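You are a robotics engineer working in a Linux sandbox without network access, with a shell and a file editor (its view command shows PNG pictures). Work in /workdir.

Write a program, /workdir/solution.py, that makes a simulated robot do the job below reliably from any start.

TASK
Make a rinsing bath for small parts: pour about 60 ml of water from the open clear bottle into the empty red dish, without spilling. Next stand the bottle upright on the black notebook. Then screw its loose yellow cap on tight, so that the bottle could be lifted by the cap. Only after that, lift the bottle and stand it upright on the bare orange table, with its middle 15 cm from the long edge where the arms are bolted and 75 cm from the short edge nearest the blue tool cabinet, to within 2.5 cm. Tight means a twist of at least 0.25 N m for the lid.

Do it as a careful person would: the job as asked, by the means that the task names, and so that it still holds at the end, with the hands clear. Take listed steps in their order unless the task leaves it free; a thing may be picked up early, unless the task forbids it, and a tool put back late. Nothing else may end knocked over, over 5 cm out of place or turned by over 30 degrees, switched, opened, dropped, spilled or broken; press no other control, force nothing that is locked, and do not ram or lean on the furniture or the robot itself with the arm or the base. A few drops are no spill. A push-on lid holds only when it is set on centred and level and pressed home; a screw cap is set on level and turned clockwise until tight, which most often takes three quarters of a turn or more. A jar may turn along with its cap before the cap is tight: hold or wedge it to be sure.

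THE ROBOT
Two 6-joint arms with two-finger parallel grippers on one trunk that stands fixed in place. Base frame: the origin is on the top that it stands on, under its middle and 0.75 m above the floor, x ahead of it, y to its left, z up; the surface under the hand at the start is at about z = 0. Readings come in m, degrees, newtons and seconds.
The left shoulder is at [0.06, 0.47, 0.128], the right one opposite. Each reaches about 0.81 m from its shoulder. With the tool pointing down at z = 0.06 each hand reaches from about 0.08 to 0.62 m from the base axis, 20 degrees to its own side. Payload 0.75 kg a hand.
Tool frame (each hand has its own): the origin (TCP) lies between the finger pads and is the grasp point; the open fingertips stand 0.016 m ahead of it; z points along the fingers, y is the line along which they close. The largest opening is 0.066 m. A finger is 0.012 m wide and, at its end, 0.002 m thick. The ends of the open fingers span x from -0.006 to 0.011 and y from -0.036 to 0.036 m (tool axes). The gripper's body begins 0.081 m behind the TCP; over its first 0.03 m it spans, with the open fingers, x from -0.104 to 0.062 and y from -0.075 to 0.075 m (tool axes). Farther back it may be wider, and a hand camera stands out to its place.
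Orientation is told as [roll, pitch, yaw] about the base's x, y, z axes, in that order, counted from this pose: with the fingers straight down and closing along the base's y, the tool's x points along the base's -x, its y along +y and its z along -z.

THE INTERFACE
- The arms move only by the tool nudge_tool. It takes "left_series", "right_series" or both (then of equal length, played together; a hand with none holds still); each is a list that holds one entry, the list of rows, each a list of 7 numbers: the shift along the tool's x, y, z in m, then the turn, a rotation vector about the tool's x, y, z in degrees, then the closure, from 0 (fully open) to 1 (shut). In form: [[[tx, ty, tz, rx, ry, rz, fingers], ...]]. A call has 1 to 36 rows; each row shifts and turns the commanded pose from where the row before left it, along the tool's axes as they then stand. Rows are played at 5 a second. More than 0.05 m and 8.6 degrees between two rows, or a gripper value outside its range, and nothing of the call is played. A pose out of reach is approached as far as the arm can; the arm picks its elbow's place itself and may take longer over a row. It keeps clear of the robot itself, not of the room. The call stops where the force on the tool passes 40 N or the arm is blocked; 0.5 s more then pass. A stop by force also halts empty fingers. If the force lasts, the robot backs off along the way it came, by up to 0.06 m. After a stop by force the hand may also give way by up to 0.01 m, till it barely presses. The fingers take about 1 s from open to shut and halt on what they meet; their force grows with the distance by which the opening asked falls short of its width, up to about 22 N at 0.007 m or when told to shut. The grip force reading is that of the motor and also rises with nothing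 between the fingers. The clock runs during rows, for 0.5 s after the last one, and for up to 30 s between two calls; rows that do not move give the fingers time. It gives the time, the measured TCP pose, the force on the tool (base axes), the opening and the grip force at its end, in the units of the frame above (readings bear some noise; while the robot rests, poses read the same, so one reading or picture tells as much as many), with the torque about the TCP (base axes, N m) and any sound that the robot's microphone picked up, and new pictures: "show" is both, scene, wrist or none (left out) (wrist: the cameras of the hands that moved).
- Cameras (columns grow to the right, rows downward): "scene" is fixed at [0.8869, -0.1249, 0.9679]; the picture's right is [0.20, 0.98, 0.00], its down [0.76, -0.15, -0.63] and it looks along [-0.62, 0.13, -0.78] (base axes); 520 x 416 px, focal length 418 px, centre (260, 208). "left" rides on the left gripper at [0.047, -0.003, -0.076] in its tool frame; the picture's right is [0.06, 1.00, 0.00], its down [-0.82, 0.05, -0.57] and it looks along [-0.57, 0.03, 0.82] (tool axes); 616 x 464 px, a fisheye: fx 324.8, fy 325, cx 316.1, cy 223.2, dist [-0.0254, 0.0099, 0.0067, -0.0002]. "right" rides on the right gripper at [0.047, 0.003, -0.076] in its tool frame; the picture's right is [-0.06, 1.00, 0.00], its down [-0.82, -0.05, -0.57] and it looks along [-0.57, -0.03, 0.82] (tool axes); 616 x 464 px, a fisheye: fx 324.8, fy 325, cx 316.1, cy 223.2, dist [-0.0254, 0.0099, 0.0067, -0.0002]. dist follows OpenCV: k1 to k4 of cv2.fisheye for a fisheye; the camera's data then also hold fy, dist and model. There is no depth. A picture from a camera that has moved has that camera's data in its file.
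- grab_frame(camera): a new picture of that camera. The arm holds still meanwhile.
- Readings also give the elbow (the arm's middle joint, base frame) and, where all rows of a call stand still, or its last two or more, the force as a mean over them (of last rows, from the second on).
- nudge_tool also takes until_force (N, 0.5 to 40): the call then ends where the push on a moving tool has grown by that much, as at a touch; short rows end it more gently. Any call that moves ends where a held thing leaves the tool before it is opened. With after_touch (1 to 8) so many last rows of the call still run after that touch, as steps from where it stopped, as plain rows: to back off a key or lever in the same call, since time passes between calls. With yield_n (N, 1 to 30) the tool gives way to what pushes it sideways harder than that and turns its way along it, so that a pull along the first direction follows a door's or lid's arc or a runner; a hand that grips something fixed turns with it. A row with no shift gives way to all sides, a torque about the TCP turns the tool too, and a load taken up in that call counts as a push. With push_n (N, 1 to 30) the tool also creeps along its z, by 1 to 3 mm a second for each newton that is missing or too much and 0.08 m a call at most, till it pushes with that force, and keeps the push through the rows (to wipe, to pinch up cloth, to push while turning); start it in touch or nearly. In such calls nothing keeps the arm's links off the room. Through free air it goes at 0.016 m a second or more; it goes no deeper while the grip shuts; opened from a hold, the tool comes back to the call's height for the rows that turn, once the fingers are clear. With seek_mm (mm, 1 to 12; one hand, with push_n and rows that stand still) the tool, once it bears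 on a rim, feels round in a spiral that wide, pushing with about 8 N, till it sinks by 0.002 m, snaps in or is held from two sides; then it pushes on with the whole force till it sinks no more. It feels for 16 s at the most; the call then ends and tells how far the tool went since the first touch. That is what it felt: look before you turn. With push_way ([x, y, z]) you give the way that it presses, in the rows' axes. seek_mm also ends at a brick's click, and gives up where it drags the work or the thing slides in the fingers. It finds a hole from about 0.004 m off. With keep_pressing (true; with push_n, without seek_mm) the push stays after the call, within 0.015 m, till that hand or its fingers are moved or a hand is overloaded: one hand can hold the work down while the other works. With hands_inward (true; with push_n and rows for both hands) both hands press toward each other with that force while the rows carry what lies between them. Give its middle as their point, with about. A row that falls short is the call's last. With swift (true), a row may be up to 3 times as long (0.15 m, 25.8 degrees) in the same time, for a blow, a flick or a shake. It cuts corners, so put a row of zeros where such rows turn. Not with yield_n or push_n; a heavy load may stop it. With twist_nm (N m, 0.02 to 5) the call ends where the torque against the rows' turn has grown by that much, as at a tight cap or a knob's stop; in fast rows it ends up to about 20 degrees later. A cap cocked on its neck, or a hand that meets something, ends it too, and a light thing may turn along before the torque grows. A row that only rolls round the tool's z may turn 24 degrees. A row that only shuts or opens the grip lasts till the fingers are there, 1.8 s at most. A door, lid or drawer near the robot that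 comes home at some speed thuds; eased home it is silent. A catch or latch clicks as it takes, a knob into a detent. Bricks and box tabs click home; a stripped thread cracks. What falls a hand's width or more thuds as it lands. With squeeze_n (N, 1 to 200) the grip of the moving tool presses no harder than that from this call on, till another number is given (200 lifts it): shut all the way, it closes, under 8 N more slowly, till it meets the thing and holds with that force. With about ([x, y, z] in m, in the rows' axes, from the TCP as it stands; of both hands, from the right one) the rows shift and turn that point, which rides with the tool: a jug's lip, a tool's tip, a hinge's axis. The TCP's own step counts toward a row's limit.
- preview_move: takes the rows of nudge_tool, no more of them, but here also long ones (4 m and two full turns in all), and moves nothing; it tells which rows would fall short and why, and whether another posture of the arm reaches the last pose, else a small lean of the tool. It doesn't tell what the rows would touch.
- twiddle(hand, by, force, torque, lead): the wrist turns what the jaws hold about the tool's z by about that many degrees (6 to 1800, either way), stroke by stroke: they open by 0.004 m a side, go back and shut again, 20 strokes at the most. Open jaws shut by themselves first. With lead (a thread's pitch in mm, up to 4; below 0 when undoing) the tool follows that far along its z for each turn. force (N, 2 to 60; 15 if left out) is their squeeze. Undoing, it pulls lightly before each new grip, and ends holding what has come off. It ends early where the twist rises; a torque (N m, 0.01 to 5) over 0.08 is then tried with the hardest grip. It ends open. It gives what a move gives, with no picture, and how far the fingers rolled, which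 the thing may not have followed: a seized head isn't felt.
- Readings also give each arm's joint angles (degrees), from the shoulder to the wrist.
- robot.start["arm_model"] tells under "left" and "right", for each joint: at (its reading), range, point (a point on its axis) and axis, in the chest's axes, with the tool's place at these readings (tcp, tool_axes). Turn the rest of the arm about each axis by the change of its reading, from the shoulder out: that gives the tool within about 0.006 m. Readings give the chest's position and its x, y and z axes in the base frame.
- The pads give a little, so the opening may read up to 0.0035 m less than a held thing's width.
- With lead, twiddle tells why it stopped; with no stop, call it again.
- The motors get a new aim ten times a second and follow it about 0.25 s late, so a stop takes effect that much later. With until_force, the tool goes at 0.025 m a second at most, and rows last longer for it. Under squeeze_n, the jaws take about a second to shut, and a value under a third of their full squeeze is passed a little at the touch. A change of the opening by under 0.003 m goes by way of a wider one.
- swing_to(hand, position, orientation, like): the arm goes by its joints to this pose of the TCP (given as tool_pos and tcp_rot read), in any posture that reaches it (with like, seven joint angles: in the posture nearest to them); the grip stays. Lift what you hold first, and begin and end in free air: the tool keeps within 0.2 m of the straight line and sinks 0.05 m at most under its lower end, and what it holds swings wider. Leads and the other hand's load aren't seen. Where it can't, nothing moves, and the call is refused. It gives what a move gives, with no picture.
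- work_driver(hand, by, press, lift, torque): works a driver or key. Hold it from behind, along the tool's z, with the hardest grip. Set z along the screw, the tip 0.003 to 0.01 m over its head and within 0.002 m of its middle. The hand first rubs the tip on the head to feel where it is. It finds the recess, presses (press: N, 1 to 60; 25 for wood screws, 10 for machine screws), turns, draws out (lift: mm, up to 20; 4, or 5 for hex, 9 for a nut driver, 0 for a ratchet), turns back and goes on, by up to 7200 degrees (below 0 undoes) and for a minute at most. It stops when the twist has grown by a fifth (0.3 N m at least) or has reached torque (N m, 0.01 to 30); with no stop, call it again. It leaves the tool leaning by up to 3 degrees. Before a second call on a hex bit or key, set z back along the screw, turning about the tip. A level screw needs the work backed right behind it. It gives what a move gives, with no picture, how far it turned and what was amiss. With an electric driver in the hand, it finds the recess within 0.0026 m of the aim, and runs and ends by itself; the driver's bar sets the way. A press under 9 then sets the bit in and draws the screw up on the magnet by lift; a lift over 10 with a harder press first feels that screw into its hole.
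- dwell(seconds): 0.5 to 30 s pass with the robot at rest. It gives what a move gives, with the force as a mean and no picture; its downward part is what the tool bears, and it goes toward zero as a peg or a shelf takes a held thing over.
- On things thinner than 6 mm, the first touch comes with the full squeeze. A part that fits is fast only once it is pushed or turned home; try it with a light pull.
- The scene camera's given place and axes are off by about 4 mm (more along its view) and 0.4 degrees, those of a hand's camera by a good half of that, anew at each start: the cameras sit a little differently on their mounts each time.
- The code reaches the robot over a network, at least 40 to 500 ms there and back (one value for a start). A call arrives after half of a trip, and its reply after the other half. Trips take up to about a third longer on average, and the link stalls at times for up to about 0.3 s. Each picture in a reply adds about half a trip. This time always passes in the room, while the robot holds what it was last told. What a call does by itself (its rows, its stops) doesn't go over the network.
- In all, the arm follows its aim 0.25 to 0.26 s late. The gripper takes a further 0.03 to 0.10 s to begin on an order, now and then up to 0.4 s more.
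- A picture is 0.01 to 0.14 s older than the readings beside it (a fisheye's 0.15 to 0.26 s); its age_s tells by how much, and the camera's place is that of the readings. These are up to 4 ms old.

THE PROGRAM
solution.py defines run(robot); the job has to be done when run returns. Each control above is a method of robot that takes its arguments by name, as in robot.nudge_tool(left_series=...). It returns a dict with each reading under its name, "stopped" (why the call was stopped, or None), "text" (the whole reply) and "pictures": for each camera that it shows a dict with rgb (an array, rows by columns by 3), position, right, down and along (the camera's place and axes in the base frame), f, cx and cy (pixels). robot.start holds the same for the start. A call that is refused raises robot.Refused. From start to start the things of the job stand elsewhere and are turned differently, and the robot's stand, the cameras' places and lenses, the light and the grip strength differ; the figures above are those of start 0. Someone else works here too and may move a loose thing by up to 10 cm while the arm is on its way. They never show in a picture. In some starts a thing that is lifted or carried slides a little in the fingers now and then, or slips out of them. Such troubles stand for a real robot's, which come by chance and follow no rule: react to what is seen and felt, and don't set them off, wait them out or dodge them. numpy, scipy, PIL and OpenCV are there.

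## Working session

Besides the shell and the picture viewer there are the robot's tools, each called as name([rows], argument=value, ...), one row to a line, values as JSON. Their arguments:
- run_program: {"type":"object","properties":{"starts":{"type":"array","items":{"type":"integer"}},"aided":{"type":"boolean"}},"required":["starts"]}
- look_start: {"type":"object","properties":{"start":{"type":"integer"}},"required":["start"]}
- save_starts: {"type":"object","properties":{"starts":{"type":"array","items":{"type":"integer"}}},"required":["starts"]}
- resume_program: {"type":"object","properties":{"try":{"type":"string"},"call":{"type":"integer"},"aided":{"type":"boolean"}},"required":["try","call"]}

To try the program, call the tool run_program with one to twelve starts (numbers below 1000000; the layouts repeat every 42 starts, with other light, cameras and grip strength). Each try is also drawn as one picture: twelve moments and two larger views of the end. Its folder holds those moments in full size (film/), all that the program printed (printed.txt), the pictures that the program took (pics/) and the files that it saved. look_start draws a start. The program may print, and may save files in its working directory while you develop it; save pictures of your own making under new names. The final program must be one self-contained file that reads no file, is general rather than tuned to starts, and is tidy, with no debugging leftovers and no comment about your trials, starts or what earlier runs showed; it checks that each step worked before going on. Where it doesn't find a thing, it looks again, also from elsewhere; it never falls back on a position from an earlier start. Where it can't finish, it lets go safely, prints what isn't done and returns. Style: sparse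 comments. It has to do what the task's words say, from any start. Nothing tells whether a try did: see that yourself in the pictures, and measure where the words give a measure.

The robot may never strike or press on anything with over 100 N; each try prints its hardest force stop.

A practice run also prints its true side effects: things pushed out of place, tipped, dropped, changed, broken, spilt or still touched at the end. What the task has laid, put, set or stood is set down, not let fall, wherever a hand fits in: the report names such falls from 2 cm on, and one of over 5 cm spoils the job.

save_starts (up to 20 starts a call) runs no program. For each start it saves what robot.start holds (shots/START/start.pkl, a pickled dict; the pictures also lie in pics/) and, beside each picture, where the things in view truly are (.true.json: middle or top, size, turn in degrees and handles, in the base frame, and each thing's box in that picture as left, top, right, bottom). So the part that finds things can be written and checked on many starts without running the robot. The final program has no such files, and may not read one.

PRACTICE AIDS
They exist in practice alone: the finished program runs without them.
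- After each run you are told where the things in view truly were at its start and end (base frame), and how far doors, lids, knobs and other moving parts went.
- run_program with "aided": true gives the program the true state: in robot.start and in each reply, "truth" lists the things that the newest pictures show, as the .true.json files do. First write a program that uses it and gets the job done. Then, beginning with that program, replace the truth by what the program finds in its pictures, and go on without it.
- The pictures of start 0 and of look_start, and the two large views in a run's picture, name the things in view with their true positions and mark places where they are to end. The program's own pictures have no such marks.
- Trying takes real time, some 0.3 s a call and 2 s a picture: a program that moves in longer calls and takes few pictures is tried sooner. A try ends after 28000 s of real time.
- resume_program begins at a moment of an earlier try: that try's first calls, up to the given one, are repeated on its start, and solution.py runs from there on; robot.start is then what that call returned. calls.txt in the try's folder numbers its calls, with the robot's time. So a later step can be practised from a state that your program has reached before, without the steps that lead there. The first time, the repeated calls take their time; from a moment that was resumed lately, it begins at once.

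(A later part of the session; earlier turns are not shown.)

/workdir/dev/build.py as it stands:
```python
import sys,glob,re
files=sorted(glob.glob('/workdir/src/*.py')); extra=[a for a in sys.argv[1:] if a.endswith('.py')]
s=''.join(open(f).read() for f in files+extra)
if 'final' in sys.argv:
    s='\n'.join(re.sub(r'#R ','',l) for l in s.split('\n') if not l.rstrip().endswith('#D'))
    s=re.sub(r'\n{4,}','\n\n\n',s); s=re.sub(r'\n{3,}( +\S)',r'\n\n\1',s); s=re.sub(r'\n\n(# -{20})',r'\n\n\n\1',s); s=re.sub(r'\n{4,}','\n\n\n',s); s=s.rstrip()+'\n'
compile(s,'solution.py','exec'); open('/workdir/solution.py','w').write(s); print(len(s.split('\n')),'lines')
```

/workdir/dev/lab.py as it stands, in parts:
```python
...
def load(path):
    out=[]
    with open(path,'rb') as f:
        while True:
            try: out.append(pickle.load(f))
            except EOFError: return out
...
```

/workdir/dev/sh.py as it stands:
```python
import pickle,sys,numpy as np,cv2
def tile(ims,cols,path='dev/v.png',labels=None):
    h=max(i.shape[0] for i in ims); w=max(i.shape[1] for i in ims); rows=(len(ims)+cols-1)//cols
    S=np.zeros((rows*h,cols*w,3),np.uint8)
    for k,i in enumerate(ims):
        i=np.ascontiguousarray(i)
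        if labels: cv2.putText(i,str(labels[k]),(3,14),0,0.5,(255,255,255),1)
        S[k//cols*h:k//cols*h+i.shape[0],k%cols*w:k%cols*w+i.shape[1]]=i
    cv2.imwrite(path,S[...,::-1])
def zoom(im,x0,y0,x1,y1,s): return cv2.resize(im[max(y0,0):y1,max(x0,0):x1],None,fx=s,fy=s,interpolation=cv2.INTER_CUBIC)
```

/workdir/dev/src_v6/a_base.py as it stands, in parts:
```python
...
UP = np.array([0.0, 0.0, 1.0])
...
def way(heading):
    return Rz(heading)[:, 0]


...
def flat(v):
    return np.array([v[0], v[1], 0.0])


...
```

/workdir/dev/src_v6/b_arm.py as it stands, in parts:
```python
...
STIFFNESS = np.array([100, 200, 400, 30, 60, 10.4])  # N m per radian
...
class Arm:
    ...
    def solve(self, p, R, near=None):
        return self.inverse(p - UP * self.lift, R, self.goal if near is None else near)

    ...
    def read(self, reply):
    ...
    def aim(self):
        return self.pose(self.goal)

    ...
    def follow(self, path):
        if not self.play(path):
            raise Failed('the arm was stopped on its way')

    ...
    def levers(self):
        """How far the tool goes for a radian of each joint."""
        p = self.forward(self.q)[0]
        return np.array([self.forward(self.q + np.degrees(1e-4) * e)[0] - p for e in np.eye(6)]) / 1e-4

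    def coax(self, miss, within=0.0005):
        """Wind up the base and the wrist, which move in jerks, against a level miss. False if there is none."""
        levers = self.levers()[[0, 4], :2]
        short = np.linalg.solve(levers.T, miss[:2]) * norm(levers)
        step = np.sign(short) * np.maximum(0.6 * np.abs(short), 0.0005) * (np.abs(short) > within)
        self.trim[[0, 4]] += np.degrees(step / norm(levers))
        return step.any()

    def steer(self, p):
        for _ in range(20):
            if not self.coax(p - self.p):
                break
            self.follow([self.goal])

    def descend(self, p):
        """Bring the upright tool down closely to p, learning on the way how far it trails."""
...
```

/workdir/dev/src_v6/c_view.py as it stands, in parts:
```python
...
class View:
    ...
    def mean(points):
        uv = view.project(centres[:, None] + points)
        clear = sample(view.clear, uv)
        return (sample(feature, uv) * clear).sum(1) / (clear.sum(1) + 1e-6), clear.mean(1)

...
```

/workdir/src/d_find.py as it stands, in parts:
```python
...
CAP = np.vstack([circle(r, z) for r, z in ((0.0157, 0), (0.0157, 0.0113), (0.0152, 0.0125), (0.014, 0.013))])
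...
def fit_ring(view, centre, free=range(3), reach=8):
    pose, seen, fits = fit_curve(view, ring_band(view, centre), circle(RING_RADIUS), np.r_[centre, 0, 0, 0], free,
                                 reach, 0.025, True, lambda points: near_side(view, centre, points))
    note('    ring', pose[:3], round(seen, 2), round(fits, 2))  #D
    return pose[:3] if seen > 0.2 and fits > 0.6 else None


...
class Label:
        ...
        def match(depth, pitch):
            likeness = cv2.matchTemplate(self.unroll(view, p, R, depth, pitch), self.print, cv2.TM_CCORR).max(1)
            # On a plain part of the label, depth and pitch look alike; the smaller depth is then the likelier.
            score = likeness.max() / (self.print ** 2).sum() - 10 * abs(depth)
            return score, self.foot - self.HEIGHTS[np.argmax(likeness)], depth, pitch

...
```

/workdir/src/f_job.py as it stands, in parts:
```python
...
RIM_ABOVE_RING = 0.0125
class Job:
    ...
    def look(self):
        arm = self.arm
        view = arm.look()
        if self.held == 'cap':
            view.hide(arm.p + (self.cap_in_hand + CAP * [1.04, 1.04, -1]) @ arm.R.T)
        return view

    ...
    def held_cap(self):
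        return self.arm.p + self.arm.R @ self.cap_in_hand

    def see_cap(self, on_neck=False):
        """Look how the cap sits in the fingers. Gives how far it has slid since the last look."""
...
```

```bash
cd /workdir; cat dev/lab.py; cat dev/stale.py; cat dev/resume.py; cat dev/pics.py
```

```text
import pickle,sys,glob,numpy as np,cv2,time
sys.path.insert(0,'/workdir/dev')
from sh import tile,zoom
exec(''.join(open(f).read() for f in sorted(glob.glob('/workdir/src/*.py'))))
def picR(pic): return Rotation.from_matrix(np.array([pic['right'],pic['down'],pic['along']],float).T).as_matrix()
def rawview(pic,op=True): return View(pic,np.array(pic['position'],float),picR(pic))
def oldview(e,op=True):
    pic=e['pic']; d=e['d']; p=np.array(d['right_tool_pos']); R=Rotation.from_euler('xyz',d['right_tcp_rot'],degrees=True).as_matrix()@np.diag([-1.,1,-1])
    return View(pic,e['p']+e['R']@(R.T@(np.array(pic['position'])-p)),e['R']@R.T@picR(pic),d['right_width'])
def draw(v,curves,s=3,pad=15):
    uv=np.vstack([v.project(c) for c in curves]); x0,y0=np.maximum(uv.min(0).astype(int)-pad,0); x1,y1=uv.max(0).astype(int)+pad
    im=zoom(v.img.astype(np.uint8),x0,y0,x1,y1,s)
    for k,c in enumerate(curves):
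        for p in (v.project(c)-[x0,y0]+0.5)*s-0.5: cv2.circle(im,(int(round(p[0])),int(round(p[1]))),1,[(0,255,0),(0,255,255),(255,255,255),(255,0,255)][k%4],-1)
    return im
def load(path):
    out=[]
    with open(path,'rb') as f:
        while True:
            try: out.append(pickle.load(f))
            except EOFError: return out
def note(*a):
    if VERB: print(*a)
VERB=False
import lab as _lab
def verbose(v=True):
    global VERB; VERB=v
class Fake:
    def __init__(s,start): s.start=start
def start_of(n): return pickle.load(open(f'/workdir/shots/{n}/start.pkl','rb'))
def logview(e): return View(e['pic'],*e['cam'],e.get('width',0.066))
def truth_of(L): return {t['name']:t for e in L for t in (e['truth'] or [])}


_sight, _locate, _take_cap = Job.sight, Job.locate, Job.take_cap
STALE = set()


def stale_shift(job, k):
    return way(abs(job.arm.offset[3]) * 1e4 % 360 + 130 * k) * 0.07


def sight(self, *names):
    _sight(self, *names)
    for k, n in enumerate(names):
        if n not in STALE and (n == 'dish' or 'dish' in STALE):
            STALE.add(n); d = stale_shift(self, k); print('stale', n, d.round(2), self.sighted[n] is not None)
            self.places[n][:3] += d
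            if self.sighted[n] is not None: self.sighted[n][:3] += d


def locate(self, name):
    found = _locate(self, name)
    if name == 'cap' and name not in STALE:
        STALE.add(name); d = stale_shift(self, 2); found += d; print('stale cap', d.round(2))
    return found


Job.sight, Job.locate = sight, locate
"""resume.py try tag nth body.py : builds solution.py that restores the job's state and runs body's go(job)"""
import sys,pickle,base64,subprocess,zlib
sys.path.insert(0,'dev')
from lab import load
d,tag,n,body=sys.argv[1:5]
S=[s for s in load(f'runs/{d}/state.pkl') if s[0]==tag][int(n)]
calls=[l.split() for l in open(f'runs/{d}/calls.txt')]
call=max(int(c[0]) for c in calls if c[3]!='grab_frame' and float(c[1])<=S[1]+0.051)
blob=base64.b64encode(zlib.compress(pickle.dumps(S))).decode()
open('dev/_r.py','w').write(open(body).read()+f'''

def run(robot):
    import base64,zlib
    _,_,state,arms,label=pickle.loads(zlib.decompress(base64.b64decode("{blob}")))
    job=Job(robot)
    for k,v in state.items(): setattr(job,k,v)
    for a,s in zip((job.arm,job.eye),arms): vars(a).update(s); a.read(robot.start)
    if label: job.label=Label.__new__(Label); vars(job.label).update(label)
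    try: go(job)
    except Failed as e: print('FAILED',e); note('FAILED',e); job.arm.look()
''')
subprocess.run(['python','dev/build.py','dev/_r.py']); print('try',d,'call',call,'t',S[1])
"""pics.py run_dir(s) -t tag -i idx,idx -s scale -c cols -z x0,y0,x1,y1"""
from lab import *
import argparse
P=argparse.ArgumentParser(); P.add_argument('dirs',nargs='+'); P.add_argument('-t'); P.add_argument('-i'); P.add_argument('-s',type=float,default=0.5); P.add_argument('-c',type=int,default=4); P.add_argument('-z'); P.add_argument('--side'); A=P.parse_args()
ims=[];lb=[]
for d in A.dirs:
    L=list(enumerate(load(f'runs/{d}/log.pkl')))
    if A.t: L=[e for e in L if e[1]['tag'] in A.t.split(',')]
    if A.side: L=[e for e in L if e[1]['side']==A.side]
    if A.i: L=[L[int(i)] for i in A.i.split(',') if -len(L)<=int(i)<len(L)]
    for i,e in L:
        z=[int(x) for x in A.z.split(',')] if A.z else [0,0,616,464]
        ims.append(zoom(e['pic']['rgb'],*z,A.s)); lb.append(f"{d.split('start')[1]}:{i} {e['tag']}")
tile(ims,A.c,labels=lb)
```

```bash
cd /workdir; cat > dev/bias.py <<'E'
from lab import *
import re
rows=[]
for d in sorted(glob.glob('runs/04[1-35-9]_*')+glob.glob('runs/05*_*')):
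    try: T=open(d+'/notes.txt').read().split('\n'); L=load(d+'/log.pkl')
    except Exception: continue
    cap=ring=None; pic=None; rfit=None; i=0
    while i<len(T):
        l=T[i]
        if l.startswith('SEE CAP') and 'None' not in l: cap=np.array(l.split('[')[1].strip(' ]').split(),float)/1000
        if l.startswith('pinpoint'): ring=np.array(l.split('[')[1].split(']')[0].split()[:3],float)
        if l.startswith('  pic'): pic=int(l.split()[1]); rfit=None
        if l.startswith('    ring ['):
            a=l.split(']'); seen,fits=map(float,a[1].split()); rfit=(np.array(a[0].split('[')[1].split(),float),seen,fits)
        if l.startswith('FEEL'):
            n=0
            while i<len(T) and (T[i].startswith('FEEL') or T[i].startswith('  .')): n+=T[i].startswith('FEEL'); i+=1
            e=L[pic]; t={x['name']:x for x in e['truth'] or []}
            if 'lid' in t and 'water bottle' in t:
                r=rfit[0] if rfit and rfit[1]>0.2 and rfit[2]>0.6 else ring
                tr=np.array(t['lid']['centre'])-t['water bottle']['centre']
                es=e['p']+e['R']@cap-r; es2=e['p']+e['R']@cap-ring
                b=flat(tr-es)@e['R']*1000; b2=flat(tr-es2)@e['R']*1000
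                rows.append((d[5:],n,b[:2],b2[:2],cap*1000,rfit and rfit[1:]))
            continue
        i+=1
for r in rows: print(r[0],r[1],r[2].round(1),r[3].round(1),r[4].round(1),r[5])
B=np.array([r[2] for r in rows]); B2=np.array([r[3] for r in rows]); N=np.array([r[1] for r in rows])
print('fit',B.mean(0),B.std(0),'pinpoint',B2.mean(0),B2.std(0)); print('failed',B[N>=40].mean(0),B[N>=40].std(0),(N>=40).sum(),'ok',B[N<40].mean(0),B[N<40].std(0),(N<40).sum())
E
cd /workdir && python dev/bias.py 2>&1 | tail -100
```

```text
041_start10 18 [-0.4  0.6] [-1.2  0.6] [ 0.8  0.7 24.4] (0.36, 1.0)
041_start23 12 [ 0.3 -0.7] [-0.4 -1.2] [ 0.5  0.5 29.5] (0.35, 1.0)
041_start24 14 [-0.5 -0.9] [-1.1 -0.7] [ 3.1  0.  20.5] (0.42, 1.0)
041_start39 12 [ 0.3 -0.8] [-0.1 -0.7] [-1.6 -0.3 14.7] (0.38, 1.0)
041_start40 12 [0.1 0.1] [ 0.1 -0.3] [ 0.1  0.4 16.5] (0.36, 1.0)
041_start41 14 [0.2 0.4] [-0.2  0.2] [-1.5  0.1 19.8] (0.42, 1.0)
042_start101 18 [-0.9  0.4] [-1.5  0.2] [ 1.7  0.3 23.2] (0.39, 0.96)
042_start104 31 [-0.5  0.2] [-0.6  0.1] [ 1.3  0.7 18.8] (0.36, 1.0)
042_start107 13 [ 0.1 -0.1] [-0.3 -0.7] [ 1.1  0.4 22.5] (0.39, 1.0)
042_start110 12 [-0.2  0.1] [-0.6  0.4] [-1.6  0.4 18.7] (0.33, 1.0)
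042_start113 13 [-0.  -0.4] [-0.2 -0.7] [ 1.8  0.6 17.3] (0.35, 1.0)
042_start116 40 [0.5 0.3] [0.2 0.1] [ 0.5  0.1 25.8] (0.39, 1.0)
042_start116 15 [0.1 0.6] [-0.7  0.8] [ 0.4  0.  26.5] (0.4, 1.0)
042_start119 16 [0.6 0.7] [0.3 0.6] [-1.1  0.3 18.2] (0.35, 1.0)
042_start122 11 [0.3 0.2] [ 0.3 -0.1] [-1.6  0.2 17.8] (0.32, 1.0)
042_start125 12 [ 0.7 -0.2] [ 0.6 -0.3] [-0.5  0.1 20.5] (0.32, 1.0)
042_start128 31 [ 0.1 -0.5] [ 0.1 -1.2] [-0.5 -0.3 15.2] (0.39, 1.0)
042_start134 18 [-0.1  0.3] [-0.5  0.3] [ 1.5 -0.3 18. ] (0.29, 1.0)
043_start1 13 [-0.4 -0.1] [-1.1  0.3] [ 1.3 -0.3 25.5] (0.35, 1.0)
043_start131 11 [0.1 0.2] [-0.9  0.1] [ 3.1  0.5 17.3] (0.39, 1.0)
043_start16 18 [ 0.7 -0.2] [-0.3 -0.2] [ 1.5  0.2 16.1] (0.4, 1.0)
043_start2 13 [-0.6 -0.5] [-1.3 -1.2] [ 0.   0.6 17.7] (0.43, 1.0)
043_start28 15 [0.5 0.8] [0.1 0.8] [-0.5 -0.1 17.9] (0.35, 1.0)
043_start33 9 [-0.6  0.1] [-0.9 -0.2] [ 1.   0.6 21.4] (0.36, 1.0)
043_start37 13 [0.6 0.2] [ 0.3 -0.1] [-1.6  0.9 23.3] (0.33, 1.0)
043_start4 13 [-0.5 -0.2] [-0.6 -0.6] [-0.7 -0.  14.6] (0.36, 1.0)
043_start5 19 [ 0.4 -0.3] [ 0.4 -0.3] [ 0.3 -0.6 18.6] (0.38, 1.0)
043_start7 6 [ 0.5 -0.9] [ 0.5 -0.9] [-2.9  0.6 18.8] (0.0, 0.0)
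045_start211 13 [-0.7 -0.2] [-1.1 -0.2] [-0.1  0.3 14.8] (0.35, 1.0)
045_start212 14 [ 1.1 -0.3] [ 0.8 -0.5] [ 1.  -0.1 17.8] (0.4, 1.0)
045_start213 12 [ 0.4 -0.3] [ 0.4 -0. ] [ 0.1  0.6 21.6] (0.31, 1.0)
045_start214 15 [0.9 0.4] [0.6 0.2] [ 0.4 -0.1 18.9] (0.39, 1.0)
045_start215 11 [0.4 0.2] [ 0.  -0.3] [-0.3 -0.2 18.2] (0.38, 1.0)
045_start217 12 [-0.3 -0.4] [-1. -1.] [ 2.   0.8 16.5] (0.4, 1.0)
045_start218 40 [ 0.5 -0.5] [ 0.3 -0.5] [-2.1 -0.2 17. ] (0.38, 1.0)
045_start218 19 [0.1 0.7] [-0.6  0.8] [-2.2 -0.6 16.9] (0.43, 1.0)
045_start219 14 [0.3 0.8] [0.2 0.8] [-1.  -0.2 15.7] (0.32, 1.0)
045_start220 13 [ 0.4 -0.8] [-0.5 -1. ] [-1.   0.5 14.4] (0.35, 1.0)
045_start221 16 [-0.1  0.1] [-0.4  0.4] [ 0.3  0.5 15.9] (0.4, 0.97)
045_start222 15 [1.  0.5] [0.9 0.3] [ 1.6  0.5 21.5] (0.29, 1.0)
046_start216 12 [-0.4 -0.9] [-0.6 -0.9] [ 3.2 -0.1 13.8] (0.39, 1.0)
046_start223 9 [-0.2 -1.2] [-0.4 -0.5] [-1.4 -0.4 16.9] (0.35, 1.0)
046_start224 18 [ 0.8 -0. ] [ 0.  -0.4] [ 0.   1.  17.1] (0.38, 1.0)
046_start225 13 [0.2 0.9] [-0.2  0.7] [ 1.4  0.1 19.3] (0.4, 1.0)
046_start226 14 [ 0.4 -0.2] [ 0.  -0.2] [-0.6  0.5 17.7] (0.38, 1.0)
046_start227 11 [0.4 0.1] [ 0.4 -0.2] [ 0.4  0.4 12.8] (0.39, 0.96)
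046_start228 19 [-0.4 -0.5] [-0.4 -0.5] [ 1.7  0.4 24.5] (0.21, 0.0)
046_start229 15 [ 0.3 -0.1] [0.3 0.1] [ 1.   0.6 18.7] (0.38, 1.0)
046_start230 10 [-0.3 -1.1] [-0.6 -1.4] [-1.4  0.3 18.6] (0.32, 1.0)
046_start231 9 [-0.4  0.2] [-0.8  0.5] [ 0.  -0.2 19.2] (0.35, 1.0)
046_start232 14 [0.5 0.3] [-0.1  0.3] [-0.6  0.9 22.2] (0.36, 1.0)
046_start233 13 [0.1 0. ] [-0.5 -0.2] [ 0.6  0.8 16. ] (0.35, 1.0)
047_start234 14 [ 0.7 -0.3] [ 0.6 -0.3] [ 0.2  0.3 14.9] (0.4, 1.0)
047_start235 40 [ 0.  -0.5] [-0.2 -1.2] [ 0.7  0.8 15.5] (0.32, 1.0)
047_start235 40 [ 0.5 -0. ] [ 0.2 -0.1] [ 0.8  0.5 15.3] (0.32, 1.0)
047_start235 40 [1.1 0.5] [ 0.7 -0.1] [ 0.8  0.7 15.2] (0.32, 1.0)
047_start235 40 [0.8 0.5] [0.5 0.3] [ 0.7  0.8 15.3] (0.28, 1.0)
047_start235 40 [ 1.  -0.3] [ 1.2 -0.7] [-1.9  0.5 15.3] (0.28, 1.0)
047_start235 40 [0.2 0. ] [ 0.1 -0.2] [-1.8  0.5 15.1] (0.35, 1.0)
047_start235 22 [ 0.1 -0.3] [-0.1 -0.8] [-1.8  0.6 15. ] (0.32, 1.0)
047_start236 40 [-0.5 -0.2] [-0.8 -0.3] [ 2.  -0.2 15.8] (0.39, 1.0)
047_start236 15 [-0.5  0.4] [-0.8  0.3] [ 2.  -0.3 15.8] (0.35, 1.0)
047_start237 40 [ 0.3 -0.6] [-0.3 -0.9] [ 1.   0.  17.1] (0.35, 1.0)
047_start237 23 [-0.2 -0.2] [-0.4 -0.6] [ 1.3 -0.1 16.6] (0.33, 1.0)
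fit [ 0.159  -0.0587] [0.4827 0.4929] pinpoint [-0.1847 -0.2105] [0.5873 0.5628]
failed [ 0.4583 -0.0896] [0.4595 0.3869] 10 ok [ 0.1035 -0.053 ] [0.4662 0.5099] 54
```

```bash
cd /workdir; cat > dev/n1.py <<'E'


def go(job):
    arm, ring = job.arm, job.places['bottle'].copy()
    ring[2] = 0.2201
    job.see_cap()
    arm.descend(ring + UP * (RIM_ABOVE_RING + 0.006) - arm.R @ job.cap_in_hand)
    seen = fit_ring(job.look(), ring, (0, 1), 5)
    print('seen', (seen - ring) * 1000)
    ring = seen
    arm.steer(ring - arm.R @ job.cap_in_hand)
    tries = 0
    give = (arm.levers()[:, 2] ** 2 / STIFFNESS).sum()
    for i in range(40):
        miss = ring - job.held_cap()
        if i % 2 == 0:
            v = job.look(); s = fit_ring(v, ring, (0, 1), 5)
            t = {x['name']: x for x in job.arm.robot.grab_frame(camera='right').get('truth') or []} if i % 8 == 0 else {}
            print(i, tries, np.round(-miss * 1000, 1), None if s is None else np.round((job.held_cap() - s) * 1000, 1), round((arm.p - arm.aim[0])[2] / give, 1), arm.force, [(x['centre'], x.get('tilt')) for n, x in t.items() if n in ('lid', 'water bottle')])
        if -miss[2] < RIM_ABOVE_RING - 0.0045 + 0.0003 * min(tries, 5):
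            print('in', i); return
        bearing_down = (arm.p - arm.aim[0])[2] > 5 * give
        tries += bearing_down
        arm.coax(miss + way(tries // 4 * 137) * min(tries // 4, 3) * 0.0005)
        goal = arm.solve(arm.aim[0] - UP * 0.001 * (not bearing_down), arm.aim[1])
        arm.follow([np.r_[goal[:5], -160 + 4 * (-1) ** i]])
E
python dev/resume.py 047_start235 "on neck" 0 dev/n1.py
```

```text
1440 lines
try 047_start235 call 346 t 559.1
```

resume_program(try="047_start235", call=346, aided=true)

```text
start 235: the program ran to its end; ended at 616 s after 81 calls; force stops 0; side effects: water/cap is still touched; picture: runs/048_start235/film.png
truly, at the start (base frame, m): water bottle middle [0.058, -0.171, 0.107], turned 75.0 degrees; red parts dish middle [0.18, -0.308, 0.023], turned -90.0 degrees; notebook middle [0.374, -0.276, 0.013], turned -164.0 degrees; table front strip top [-0.01, 0.2, 0.0], turned -90.0 degrees; front port wheel middle [0.405, 0.426, 0.144], turned to -0.0 degrees (shut 0.0, open 360.0); mouse cord middle [0.337, 0.5, 0.006]; mouse scroll wheel middle [0.316, 0.294, 0.025], turned to 0.0 degrees (shut 0.0, open 360.0); green wire spool middle [0.522, 0.425, 0.056], turned -90.0 degrees; computer mouse middle [0.307, 0.263, 0.019], turned -106.0 degrees; rear port wheel middle [0.354, -0.04, 0.178], turned to -0.0 degrees (shut 0.0, open 360.0); small cutting mat middle [0.44, -0.226, 0.005], turned -89.0 degrees; pliers middle [0.239, -0.628, 0.008], turned -10.0 degrees; short cross screwdriver middle [0.646, -0.477, 0.017], turned -3.0 degrees; spool half middle [0.481, 0.235, 0.015], turned -90.0 degrees; pendant reverse key middle [0.256, 0.791, 0.033], slid to -0.0 (shut 0.0, open 0.002);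 lid middle [0.03, -0.25, 0.007], turned -90.0 degrees
truly, at the end (base frame, m): water bottle middle [0.381, -0.268, 0.126], turned 22.0 degrees; red parts dish middle [0.18, -0.308, 0.023], turned -90.0 degrees; notebook middle [0.374, -0.276, 0.013], turned -164.0 degrees; table front strip top [-0.01, 0.2, 0.0], turned -90.0 degrees; lid middle [0.381, -0.267, 0.239], turned 9.0 degrees; front port wheel middle [0.405, 0.426, 0.144], turned to -0.0 degrees (shut 0.0, open 360.0); rear port wheel middle [0.354, -0.04, 0.178], turned to -0.0 degrees (shut 0.0, open 360.0); small cutting mat middle [0.44, -0.226, 0.005], turned -89.0 degrees; large cutting mat middle [0.575, -0.209, 0.002], turned -89.0 degrees; mouse cord middle [0.337, 0.5, 0.006]; mouse scroll wheel middle [0.316, 0.294, 0.025], turned to 0.0 degrees (shut 0.0, open 360.0); red wire spool middle [0.567, -0.047, 0.046], turned -90.0 degrees; green wire spool middle [0.522, 0.425, 0.056], turned -90.0 degrees; computer mouse middle [0.307, 0.263, 0.019], turned -106.0 degrees; short cross screwdriver middle [0.646, -0.477, 0.017], turned -3.0 degrees; medium flat screwdriver middle [0.659, -0.507, 0.017], turned -3.0 degrees
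truly, parts that move: front port wheel turns from 0 (shut) to 360 (open) degrees: -0 at the start, -0 to -0 on the way, -0 at the end; mouse scroll wheel turns from 0 (shut) to 360 (open) degrees: 0 at the start, 0 to 0 on the way, 0 at the end; rear port wheel turns from 0 (shut) to 360 (open) degrees: -0 at the start, -0 to -0 on the way, -0 at the end; pendant reverse key slides from 0 (shut) to 2 (open) mm: -0 at the start, -0 to -0 on the way, -0 at the end
seen [ 0.443  -0.8499  0.    ]
0 0 [ 0.4  0.3 18.4] [ 1.8  1.1 18.2] -0.3 [8.5 3.6 3.3] [([0.381, -0.268, 0.125], 0), ([0.383, -0.266, 0.244], 1)]
2 0 [ 0.5  1.5 18.1] None 1.3 [6.3 5.1 3.1] []
4 0 [-0.5  0.1 15.8] [ 0.6  0.9 15.4] 1.0 [7.4 4.9 3.2] []
6 0 [-0.1 -0.2 14.5] None 1.5 [12.3  7.2  8.3] []
8 0 [ 0.7 -0.1 12.8] None 2.1 [13.2  8.1 11.6] [([0.381, -0.268, 0.126], 0), ([0.383, -0.267, 0.239], 1)]
10 0 [-0.2 -0.3 12.7] None 4.5 [11.7  7.2 11.4] []
12 1 [-0.5  0.1 12.9] None 5.4 [11.8  7.  12.3] []
14 3 [-0.7  0.2 13. ] None 5.6 [12.5  8.3 14.5] []
16 5 [-0.8  0.5 12.9] None 5.5 [7.8 4.5 9.6] [([0.381, -0.268, 0.125], 0), ([0.382, -0.266, 0.239], 1)]
18 7 [-0.8  0.6 13.1] None 5.5 [ 8.1  5.7 11. ] []
20 9 [ 0.  -0.2 13.1] None 5.7 [1.4 1.8 4.7] []
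22 11 [ 0.3 -0.7 13.1] None 5.5 [3.3 2.5 6.6] []
24 13 [ 0.5  0.1 13.2] None 5.5 [ 0.3 -0.1  3.6] [([0.381, -0.268, 0.125], 0), ([0.383, -0.266, 0.239], 1)]
26 15 [ 1.1  1.2 13.2] None 5.8 [6.3 4.4 7.2] []
28 17 [ 0.1  0.5 13.1] None 5.4 [3.1 2.3 2.7] []
30 19 [-1.4 -0.4 13.2] None 5.6 [2.1 1.2 1.6] []
32 21 [-0.3  0.2 13.2] None 5.5 [0.8 1.5 2. ] [([0.381, -0.267, 0.126], 0), ([0.382, -0.266, 0.239], 1)]
34 23 [ 0.8 -1.4 13. ] None 5.7 [-6.4 -3.9 -4.1] []
36 25 [ 1.   1.1 13.2] None 5.5 [-2.7 -1.2 -2.8] []
38 27 [ 0.2  1.7 13. ] None 5.2 [-1.4 -1.8 -1.7] []
```

```bash
cd /workdir; grep -E "ring|  \. " runs/048_start235/notes.txt | cut -c1-230 | head -60; python dev/pics.py 048_start235 -i 1,2,3,4,5,6,9,12 -z 200,60,420,260 -s 1.6 -c 4
```

```text
  . 1 r t 560.9 p [ 0.3865 -0.2702  0.2802] e [ 1.7 -1.  -0.2] [ 0.1  0.2 -0.3] q [  31.6    5.9   72.5    2.   103.5 -161.5] F [15.0, 9.8, 10.7] Tz 0.02 S [0 0 0] lag [-0.72 -1.74  0.77  0.4  -0.45 -0.71] w 0.0306 33.0 
  . 2 r t 562.0 p [ 0.3872 -0.2706  0.273 ] e [ 1.  -0.7  1. ] [ 0.1  0.  -0.4] q [  31.4    5.8   74.     2.1  102.2 -161.6] F [14.4, 9.9, 9.7] Tz -0.01 S [0 0 0] lag [-0.8  -1.65  0.65  0.46 -0.36 -0.54] w 0.0306 32.8 
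  . 2 r t 563.2 p [ 0.3882 -0.2715  0.2686] e [-0.   0.3  0.4] [ 0.2 -0.1 -0.2] q [  31.2    5.8   74.9    2.1  101.5 -161.7] F [14.0, 9.2, 9.0] Tz 0.04 S [0 0 0] lag [-0.73 -1.73  0.85  0.52 -0.52 -0.39] w 0.0306 32.8 
  . 2 r t 564.3 p [ 0.3882 -0.2714  0.2633] e [-0.1  0.2  1.7] [-0.1  0.3 -0.2] q [  31.2    5.3   76.5    2.2   99.9 -161.6] F [16.3, 9.7, 10.0] Tz 0.02 S [0 0 0] lag [-0.71 -1.47  0.17  0.52  0.2  -0.29] w 0.0306 32.6 
  . 2 r t 565.4 p [ 0.3872 -0.2724  0.2604] e [0.9 1.1 0.7] [ 0.  -0.2  0. ] q [  31.1    5.3   77.1    2.3   99.8 -161.5] F [14.0, 10.1, 9.0] Tz 0.03 S [0 0 0] lag [-0.59 -1.3   0.23  0.4  -0.09 -0.27] w 0.0306 33.6 
  . 1 r t 566.3 p [ 0.3878 -0.272   0.2582] e [ 0.3  0.8 -0.1] [-0.1 -0.1  0.1] q [  31.1    5.3   77.5    2.4   99.2 -161.5] F [12.4, 7.4, 7.9] Tz 0.05 S [0 0 0] lag [-0.48 -1.21  0.35  0.27 -0.14 -0.28] w 0.0306 33.2 
  . 2 r t 567.4 p [ 0.3883 -0.2716  0.255 ] e [-0.2  0.4 -1. ] [-0.2  0.1  0.1] q [  31.1    5.2   78.2    2.3   98.4 -161.5] F [12.5, 7.3, 7.9] Tz 0.05 S [0 0 0] lag [-0.45 -1.18  0.48  0.25 -0.15 -0.27] w 0.0306 33.2 
    ring [ 0.3897 -0.2726  0.2201] 0.32 1.0
  . 1 r t 568.6 p [ 0.3878 -0.2718  0.254 ] e [0.3 0.6 0.1] [-0.1 -0.1  0.1] q [  31.1    5.2   78.4    2.4   98.4 -161.5] F [13.3, 8.2, 8.6] Tz 0.05 S [0 0 0] lag [-0.5  -1.18  0.29  0.19  0.08 -0.25] w 0.0306 33.0 
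  . 1 r t 569.5 p [ 0.3879 -0.2721  0.2539] e [0.2 0.9 0.2] [-0.1 -0.1  0.2] q [  31.     5.2   78.5    2.4   98.4 -161.4] F [8.8, 6.7, 3.1] Tz 0.02 S [0 0 0] lag [-0.53 -1.16  0.24  0.18 -0.03 -0.3 ] w 0.0306 33.0 
  . 1 r t 570.4 p [ 0.3878 -0.2722  0.254 ] e [0.3 1.  0.1] [-0.1 -0.1  0.2] q [  31.     5.2   78.5    2.4   98.4 -161.4] F [5.0, 4.3, 1.2] Tz 0.01 S [0 0 0] lag [-0.52 -1.14  0.23  0.18 -0.19 -0.3 ] w 0.0306 32.8 
  . 1 r t 571.3 p [ 0.3878 -0.2722  0.2541] e [ 0.3  1.  -0. ] [-0.1 -0.1  0.2] q [  31.     5.2   78.5    2.4   98.4 -161.4] F [0.8, 0.3, -3.3] Tz 0.0 S [0 0 0] lag [-0.52 -1.14  0.25  0.18 -0.35 -0.3 ] w 0.0306 33.0 
  . 1 r t 572.2 p [ 0.389  -0.2717  0.2539] e [-0.9  0.5  0.1] [-0.2  0.4  0.5] q [  31.1    5.1   78.6    2.2   97.9 -161.1] F [8.5, 3.6, 3.3] Tz 0.02 S [0 0 0] lag [-0.57 -1.05  0.12  0.34  0.04 -0.61] w 0.0306 33.2 
    ring [ 0.3895 -0.2722  0.2201] 0.24 1.0
  . 1 r t 573.9 p [ 0.3892 -0.2708  0.2542] e [-1.1 -0.4 -1.2] [-0.1  0.6  0.1] q [  31.3    5.2   78.5    2.    97.8 -157.3] F [11.4, 5.4, 8.3] Tz 0.05 S [0 0 0] lag [-0.79 -1.12  0.45  0.55 -0.09 -0.4 ] w 0.0306 33.3 
  . 1 r t 574.9 p [ 0.3891 -0.2706  0.2537] e [-1.  -0.6 -1.6] [-0.2  0.5  0.6] q [  31.2    5.2   78.6    2.2   97.7 -164.9] F [6.3, 5.1, 3.1] Tz -0.04 S [0 0 0] lag [-0.82 -1.17  0.6   0.4  -0.05 -0.88] w 0.0306 33.4 
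    ring [ 0.3897 -0.2726  0.2201] 0.14 0.0
  . 1 r t 576.1 p [ 0.3882 -0.2716  0.2514] e [-0.1  0.4 -0.4] [-0.1  0.2 -0.1] q [  31.1    5.1   79.1    2.3   97.6 -157.7] F [11.3, 7.6, 6.2] Tz 0.06 S [0 0 0] lag [-0.8  -1.09  0.26  0.32  0.13 -0.08] w 0.0306 33.1 
  . 1 r t 577.0 p [ 0.3882 -0.2719  0.2513] e [-0.1  0.7 -1.3] [-0.   0.1  0.9] q [  31.1    5.1   79.1    2.2   97.7 -164.7] F [7.4, 4.9, 3.2] Tz 0.03 S [0 0 0] lag [-0.88 -1.15  0.51  0.39 -0.17 -1.07] w 0.0306 32.9 
    ring [ 0.3896 -0.2723  0.2201] 0.25 1.0
  . 1 r t 578.2 p [ 0.3884 -0.2723  0.2512] e [-0.3  1.1 -2.2] [-0.   0.1  0.3] q [  31.1    5.1   79.1    2.2   97.7 -157.3] F [8.1, 5.3, 5.5] Tz 0.01 S [0 0 0] lag [-0.8  -1.17  0.7   0.36 -0.35 -0.39] w 0.0306 32.6 
  . 1 r t 579.1 p [ 0.3886 -0.2722  0.25  ] e [-0.5  1.  -2. ] [-0.2  0.2  1. ] q [  31.     5.    79.4    2.3   97.3 -164.6] F [12.3, 7.2, 8.3] Tz 0.0 S [0 0 0] lag [-0.77 -1.11  0.59  0.31 -0.31 -1.16] w 0.0306 33.1 
    ring [ 0.3897 -0.2726  0.2201] 0.0 0.0
  . 1 r t 580.3 p [ 0.3889 -0.2724  0.2495] e [-0.8  1.2 -2.5] [-0.1  0.3  0.3] q [  31.1    5.    79.6    2.1   97.1 -157.3] F [9.4, 6.0, 6.3] Tz 0.04 S [0 0 0] lag [-0.78 -1.12  0.7   0.44 -0.36 -0.45] w 0.0306 33.6 
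  . 1 r t 581.2 p [ 0.3893 -0.2721  0.2483] e [-1.2  0.9 -2.3] [-0.1  0.4  1.3] q [  31.1    5.    79.8    2.1   96.8 -164.3] F [13.2, 8.1, 11.6] Tz -0.09 S [0 0 0] lag [-0.72 -1.12  0.67  0.46 -0.2  -1.45] w 0.0306 33.0 
    ring [ 0.3897 -0.2726  0.2201] 0.0 0.0
  . 1 r t 582.7 p [ 0.3885 -0.2726  0.2483] e [-0.4  1.4 -3.2] [-0.2  0.6 -0.2] q [  31.1    4.7   80.2    2.1   96.5 -157.8] F [12.7, 6.2, 9.9] Tz 0.1 S [0 0 0] lag [-0.73 -0.83  0.47  0.48  0.02  0.05] w 0.0306 33.0 
  . 1 r t 583.6 p [ 0.3883 -0.2724  0.2482] e [-0.2  1.2 -4.2] [-0.3  0.5  0.8] q [  31.     4.7   80.3    2.2   96.4 -164.8] F [11.7, 7.2, 11.4] Tz -0.06 S [0 0 0] lag [-0.62 -0.79  0.61  0.33 -0.1  -0.93] w 0.0306 33.0 
    ring [ 0.3897 -0.2726  0.2201] 0.0 0.0
  . 1 r t 584.8 p [ 0.3886 -0.2727  0.2483] e [-0.5  1.5 -5.2] [-0.4  0.6 -0.1] q [  31.     4.6   80.4    2.2   96.3 -157.8] F [8.8, 5.5, 8.4] Tz 0.04 S [0 0 0] lag [-0.56 -0.75  0.75  0.33 -0.17  0.04] w 0.0306 33.1 
  . 1 r t 585.7 p [ 0.3881 -0.272   0.2484] e [ 0.1  0.8 -5.3] [-0.3  0.7  1.1] q [  31.2    4.6   80.3    2.1   96.4 -164.4] F [11.8, 7.0, 12.3] Tz -0.07 S [0 0 0] lag [-0.68 -0.75  0.77  0.44 -0.22 -1.35] w 0.0306 32.8 
    ring [ 0.3897 -0.2726  0.2201] 0.0 0.0
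  . 1 r t 586.9 p [ 0.388  -0.2723  0.2485] e [ 0.1  1.1 -5.5] [-0.3  0.7 -0.2] q [  31.1    4.5   80.4    2.1   96.3 -157.7] F [11.7, 7.1, 14.3] Tz 0.06 S [0 0 0] lag [-0.65 -0.66  0.67  0.46 -0.13 -0.01] w 0.0306 32.8 
  . 1 r t 587.8 p [ 0.3878 -0.2719  0.2485] e [ 0.3  0.7 -5.5] [-0.5  0.8  0.8] q [  31.1    4.4   80.6    2.3   96.1 -164.7] F [12.5, 8.3, 14.5] Tz -0.06 S [0 0 0] lag [-0.64 -0.56  0.55  0.31 -0.09 -1.01] w 0.0306 32.9 
    ring [ 0.3897 -0.2726  0.2201] 0.03 0.0
  . 1 r t 589.0 p [ 0.388  -0.2724  0.2485] e [ 0.1  1.2 -5.5] [-0.5  0.9 -0.2] q [  31.1    4.3   80.6    2.1   96.  -157.8] F [7.0, 4.2, 9.0] Tz 0.09 S [0 0 0] lag [-0.63 -0.49  0.46  0.44 -0.    0.02] w 0.0306 32.9 
  . 1 r t 590.0 p [ 0.3877 -0.2716  0.2484] e [ 0.5  0.4 -5.4] [-0.5  0.9  0.9] q [  31.3    4.3   80.6    2.1   96.  -164.5] F [7.8, 4.5, 9.6] Tz -0.03 S [0 0 0] lag [-0.68 -0.5   0.46  0.43 -0.13 -1.21] w 0.0306 32.5 
    ring [ 0.3897 -0.2726  0.2201] 0.15 0.0
  . 1 r t 591.4 p [ 0.3879 -0.2724  0.2484] e [ 0.2  1.2 -5.4] [-0.4  0.9 -0.4] q [  31.1    4.3   80.7    2.1   96.  -157.9] F [7.6, 5.3, 10.1] Tz 0.02 S [0 0 0] lag [-0.56 -0.48  0.43  0.45 -0.13  0.21] w 0.0306 33.1 
  . 1 r t 592.3 p [ 0.3877 -0.2716  0.2486] e [ 0.5  0.4 -5.6] [-0.7  0.9  0.6] q [  31.2    4.3   80.7    2.3   95.9 -164.9] F [8.1, 5.7, 11.0] Tz -0.03 S [0 0 0] lag [-0.59 -0.41  0.38  0.27 -0.15 -0.84] w 0.0306 32.5 
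    ring [ 0.3897 -0.2726  0.2201] 0.11 0.0
  . 1 r t 593.5 p [ 0.3884 -0.2722  0.2486] e [-0.2  1.  -5.6] [-0.5  1.1 -0.1] q [  31.2    4.3   80.7    2.1   95.8 -157.6] F [-2.3, -1.6, 0.6] Tz 0.02 S [0 0 0] lag [-0.76 -0.43  0.41  0.52 -0.11 -0.11] w 0.0306 33.1 
  . 1 r t 594.4 p [ 0.3884 -0.2723  0.2486] e [-0.3  1.1 -5.6] [-0.5  1.1  0.9] q [  31.1    4.3   80.7    2.1   95.8 -164.7] F [1.4, 1.8, 4.7] Tz -0.07 S [0 0 0] lag [-0.8  -0.44  0.42  0.49 -0.11 -1.08] w 0.0306 32.8 
    ring [ 0.3897 -0.2726  0.2201] 0.0 0.0
  . 1 r t 595.7 p [ 0.3888 -0.2733  0.2486] e [-0.7  2.1 -5.6] [-0.6  1.   0.1] q [  30.9    4.3   80.7    2.2   95.9 -157.7] F [5.9, 5.0, 7.5] Tz 0.05 S [0 0 0] lag [-0.66 -0.44  0.42  0.39 -0.16 -0.08] w 0.0306 33.1 
  . 1 r t 596.5 p [ 0.3887 -0.2728  0.2486] e [-0.6  1.6 -5.6] [-0.6  1.1  1.4] q [  31.     4.2   80.7    2.2   95.8 -164.3] F [3.3, 2.5, 6.6] Tz 0.02 S [0 0 0] lag [-0.73 -0.41  0.38  0.38 -0.06 -1.45] w 0.0306 33.0 
    ring [ 0.3897 -0.2726  0.2201] 0.0 0.0
  . 1 r t 597.8 p [ 0.3893 -0.2729  0.2484] e [-1.2  1.7 -5.4] [-0.7  1.3  0.1] q [  30.9    4.2   80.8    2.2   95.5 -157.6] F [9.3, 4.2, 12.4] Tz 0.09 S [0 0 0] lag [-0.57 -0.34  0.26  0.41 -0.05 -0.09] w 0.0306 33.0 
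  . 1 r t 598.7 p [ 0.3888 -0.2721  0.2487] e [-0.7  0.9 -5.7] [-0.7  1.3  1. ] q [  31.1    4.2   80.7    2.1   95.6 -164.6] F [0.3, -0.1, 3.6] Tz -0.06 S [0 0 0] lag [-0.57 -0.37  0.36  0.44 -0.35 -1.15] w 0.0306 33.4 
    ring [ 0.3897 -0.2726  0.2201] 0.0 0.0
  . 1 r t 600.2 p [ 0.3896 -0.2717  0.2486] e [-1.4  0.5 -5.6] [-0.7  1.5 -0.1] q [  31.1    4.2   80.8    2.1   95.3 -157.7] F [1.9, -0.5, 4.4] Tz 0.07 S [0 0 0] lag [-0.52 -0.38  0.33  0.48 -0.26 -0.06] w 0.0306 32.3 
  . 1 r t 601.1 p [ 0.3895 -0.271   0.2487] e [-1.3 -0.2 -5.7] [-1.   1.5  0.9] q [  31.1    4.2   80.8    2.2   95.2 -164.7] F [6.3, 4.4, 7.2] Tz 0.0 S [0 0 0] lag [-0.46 -0.35  0.31  0.33 -0.15 -1.08] w 0.0306 33.0 
    ring [ 0.3897 -0.2726  0.2201] 0.0 0.0
  . 1 r t 602.2 p [ 0.3889 -0.2716  0.2487] e [-0.7  0.4 -5.7] [-0.6  1.4 -0.1] q [  31.2    4.2   80.8    2.    95.5 -157.6] F [2.9, 0.9, 2.7] Tz 0.04 S [0 0 0] lag [-0.54 -0.36  0.32  0.54  0.11 -0.15] w 0.0306 33.0 
  . 1 r t 603.1 p [ 0.3885 -0.2717  0.2486] e [-0.3  0.5 -5.6] [-0.7  1.3  0.8] q [  31.2    4.2   80.8    2.1   95.6 -164.7] F [3.1, 2.3, 2.7] Tz -0.08 S [0 0 0] lag [-0.51 -0.35  0.31  0.44  0.36 -1.03] w 0.0306 33.6 
    ring [ 0.3897 -0.2726  0.2201] 0.0 0.0
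  . 1 r t 604.4 p [ 0.3874 -0.2722  0.2487] e [ 0.8  1.  -5.7] [-0.5  1.  -0.3] q [  31.2    4.2   80.8    2.1   95.9 -157.8] F [3.6, 0.2, 3.8] Tz 0.05 S [0 0 0] lag [-0.55 -0.33  0.3   0.48  0.32  0.02] w 0.0306 33.1 
  . 1 r t 605.2 p [ 0.3871 -0.2725  0.2487] e [ 1.1  1.3 -5.7] [-0.5  0.9  0.8] q [  31.2    4.2   80.8    2.1   96.  -164.7] F [2.1, 1.2, 1.6] Tz -0.08 S [0 0 0] lag [-0.51 -0.32  0.28  0.43  0.23 -1.05] w 0.0306 33.2 
    ring [ 0.3885 -0.2735  0.2201] 0.14 0.0
  . 1 r t 606.4 p [ 0.3871 -0.2726  0.2486] e [ 1.1  1.4 -5.6] [-0.5  0.9 -0.3] q [  31.2    4.1   80.9    2.1   96.  -157.8] F [2.0, 1.0, 3.4] Tz 0.06 S [0 0 0] lag [-0.67 -0.3   0.24  0.44 -0.09  0.06] w 0.0306 32.9 
```

View /workdir/dev/v.png

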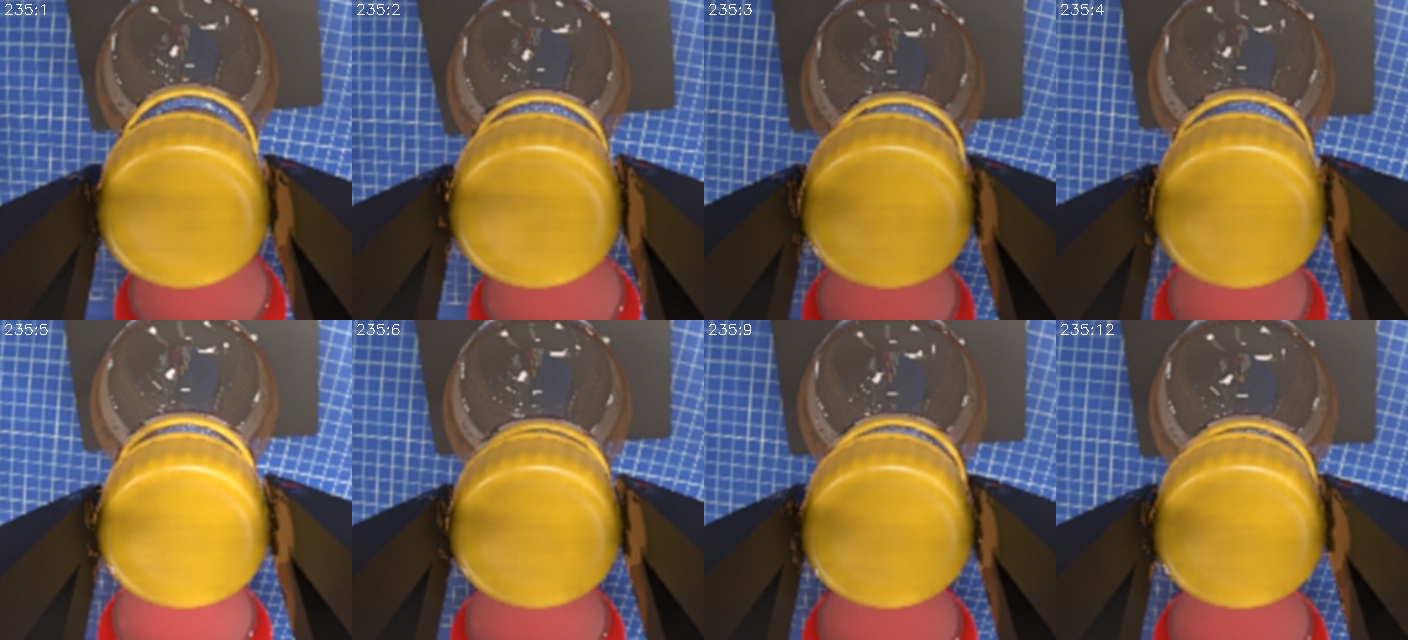

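```bash
cd /workdir; cat > dev/pdiff.py <<'E'
from lab import *
import re
for d in sorted(sum((glob.glob(f'runs/{a}*') for a in sys.argv[1:]),[])):
    T=open(d+'/notes.txt').read().split('\n'); L=load(d+'/log.pkl'); last=None; D=[]; tags=[]
    for l in T:
        m=re.match(r'  \. \d+ r t \S+ p \[(.*?)\]',l)
        if m: last=np.array(m.group(1).split(),float)
        if l.startswith('  pic') and l.split()[2]=='right' and last is not None:
            e=L[int(l.split()[1])]
            if e['tag']!='survey': D.append((e['p']-last)@e['R']*1000); tags.append(e['tag'])
            last=None
    D=np.array(D); tags=np.array(tags); t=open(d+'/notes.txt').read()
    s=np.isin(tags,['on neck','seat cap'])
    print(d[5:],'all',np.median(D,0).round(2),'mad',np.median(np.abs(D-np.median(D,0)),0).round(2),'neck',np.median(D[s],0).round(2) if s.any() else '', 'feel',t.count('FEEL'))
E
python dev/pdiff.py 045 046 047 042 2>&1
```

```text
042_start101 all [-0.8   0.07 -0.11] mad [0.39 0.22 0.36] neck [-0.68 -0.44 -0.29] feel 18
042_start104 all [-0.63 -0.09  0.16] mad [0.28 0.3  0.34] neck [-0.6  -0.43 -0.01] feel 31
042_start107 all [-0.65 -0.15  0.14] mad [0.35 0.29 0.42] neck [-0.39 -0.31  0.1 ] feel 13
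042_start110 all [ 0.34 -0.27 -0.25] mad [0.45 0.21 0.23] neck [ 0.47 -0.19 -0.32] feel 12
042_start113 all [-0.02 -0.7   0.44] mad [0.41 0.37 0.47] neck [ 0.59 -0.35  0.04] feel 13
042_start116 all [-1.11  0.03 -0.09] mad [0.38 0.33 0.33] neck [-1.2  -0.26 -0.23] feel 55
042_start119 all [ 0.5  -0.41  0.27] mad [0.49 0.27 0.3 ] neck [0.43 0.15 0.03] feel 16
042_start122 all [-0.01 -0.25 -0.01] mad [0.35 0.24 0.35] neck [ 0.42 -0.11 -0.17] feel 11
042_start125 all [-0.25 -0.18  0.16] mad [0.28 0.29 0.43] neck [ 0.04 -0.06 -0.03] feel 12
042_start128 all [-0.87  0.32  0.18] mad [0.46 0.22 0.27] neck [-0.38  0.18  0.15] feel 31
042_start131 all [-0.4  -0.3  -0.14] mad [0.17 0.22 0.19] neck [-0.39 -0.18 -0.61] feel 0
042_start134 all [ 0.38 -0.1   0.05] mad [0.51 0.27 0.23] neck [ 0.59  0.4  -0.08] feel 18
045_start211 all [ 0.26 -0.16 -0.02] mad [0.47 0.24 0.2 ] neck [ 0.66  0.07 -0.24] feel 13
045_start212 all [-0.22 -0.12  0.3 ] mad [0.43 0.27 0.18] neck [-0.4  -0.01  0.2 ] feel 14
045_start213 all [-0.04 -0.48 -0.01] mad [0.32 0.21 0.29] neck [ 0.46 -0.56 -0.24] feel 12
045_start214 all [-0.48  0.31 -0.02] mad [0.48 0.33 0.27] neck [-0.41 -0.09 -0.23] feel 15
045_start215 all [-0.05  0.26  0.32] mad [0.44 0.26 0.16] neck [0.04 0.22 0.24] feel 11
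045_start216 all [-0.63  0.59  0.25] mad [0.26 0.18 0.22] neck [-0.94  0.07  0.35] feel 0
045_start217 all [-0.32 -0.31  0.37] mad [0.31 0.39 0.23] neck [-0.13 -0.46  0.27] feel 12
045_start218 all [-0.23  0.7   0.01] mad [0.59 0.34 0.15] neck [-0.43  1.03 -0.03] feel 59
045_start219 all [ 0.59  0.03 -0.22] mad [0.51 0.26 0.18] neck [ 0.55  0.19 -0.33] feel 14
045_start220 all [ 0.13 -0.48  0.24] mad [0.46 0.27 0.28] neck [0.2  0.17 0.14] feel 13
045_start221 all [-0.67 -0.15  0.28] mad [0.35 0.34 0.38] neck [-0.64 -0.76  0.05] feel 16
045_start222 all [ 0.28 -0.64 -0.07] mad [0.41 0.28 0.24] neck [ 0.29  0.01 -0.21] feel 15
046_start216 all [-0.88  0.56  0.18] mad [0.42 0.26 0.31] neck [-1.05  0.    0.  ] feel 12
046_start223 all [-0.06  0.08  0.02] mad [0.44 0.33 0.19] neck [ 0.16  0.43 -0.1 ] feel 9
046_start224 all [-0.23 -0.81  0.01] mad [0.41 0.31 0.31] neck [ 0.44 -0.5   0.01] feel 18
046_start225 all [-0.32  0.33 -0.11] mad [0.35 0.22 0.36] neck [-0.39 -0.07 -0.06] feel 13
046_start226 all [-0.57 -0.21  0.03] mad [0.4  0.33 0.33] neck [-0.16 -0.03  0.09] feel 14
046_start227 all [-0.64 -0.16  0.06] mad [0.3  0.24 0.19] neck [-0.55 -0.46 -0.01] feel 11
046_start228 all [-0.47 -0.29  0.09] mad [0.46 0.38 0.45] neck [-0.12 -0.75 -0.05] feel 19
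046_start229 all [-0.35 -0.53  0.25] mad [0.39 0.22 0.25] neck [ 0.07 -0.51  0.24] feel 15
046_start230 all [ 0.35  0.13 -0.18] mad [0.44 0.27 0.25] neck [ 0.39  0.4  -0.3 ] feel 10
046_start231 all [ 0.47  0.24 -0.21] mad [0.36 0.27 0.15] neck [ 0.38  0.5  -0.23] feel 9
046_start232 all [-0.22 -0.88  0.17] mad [0.51 0.4  0.29] neck [ 0.42 -1.28  0.07] feel 14
046_start233 all [-0.33 -0.72  0.35] mad [0.38 0.32 0.29] neck [ 0.26 -0.36  0.18] feel 13
047_start234 all [-0.79  0.05  0.69] mad [0.43 0.26 0.5 ] neck [-0.41 -0.54  0.22] feel 14
047_start235 all [ 0.29 -0.77  0.29] mad [0.59 0.25 0.23] neck [ 1.04 -0.69  0.28] feel 262
047_start236 all [-0.52  0.5  -0.05] mad [0.6  0.42 0.18] neck [-0.47  0.77 -0.17] feel 55
047_start237 all [0.24 0.18 0.11] mad [0.5  0.38 0.2 ] neck [0.51 0.78 0.16] feel 63
```

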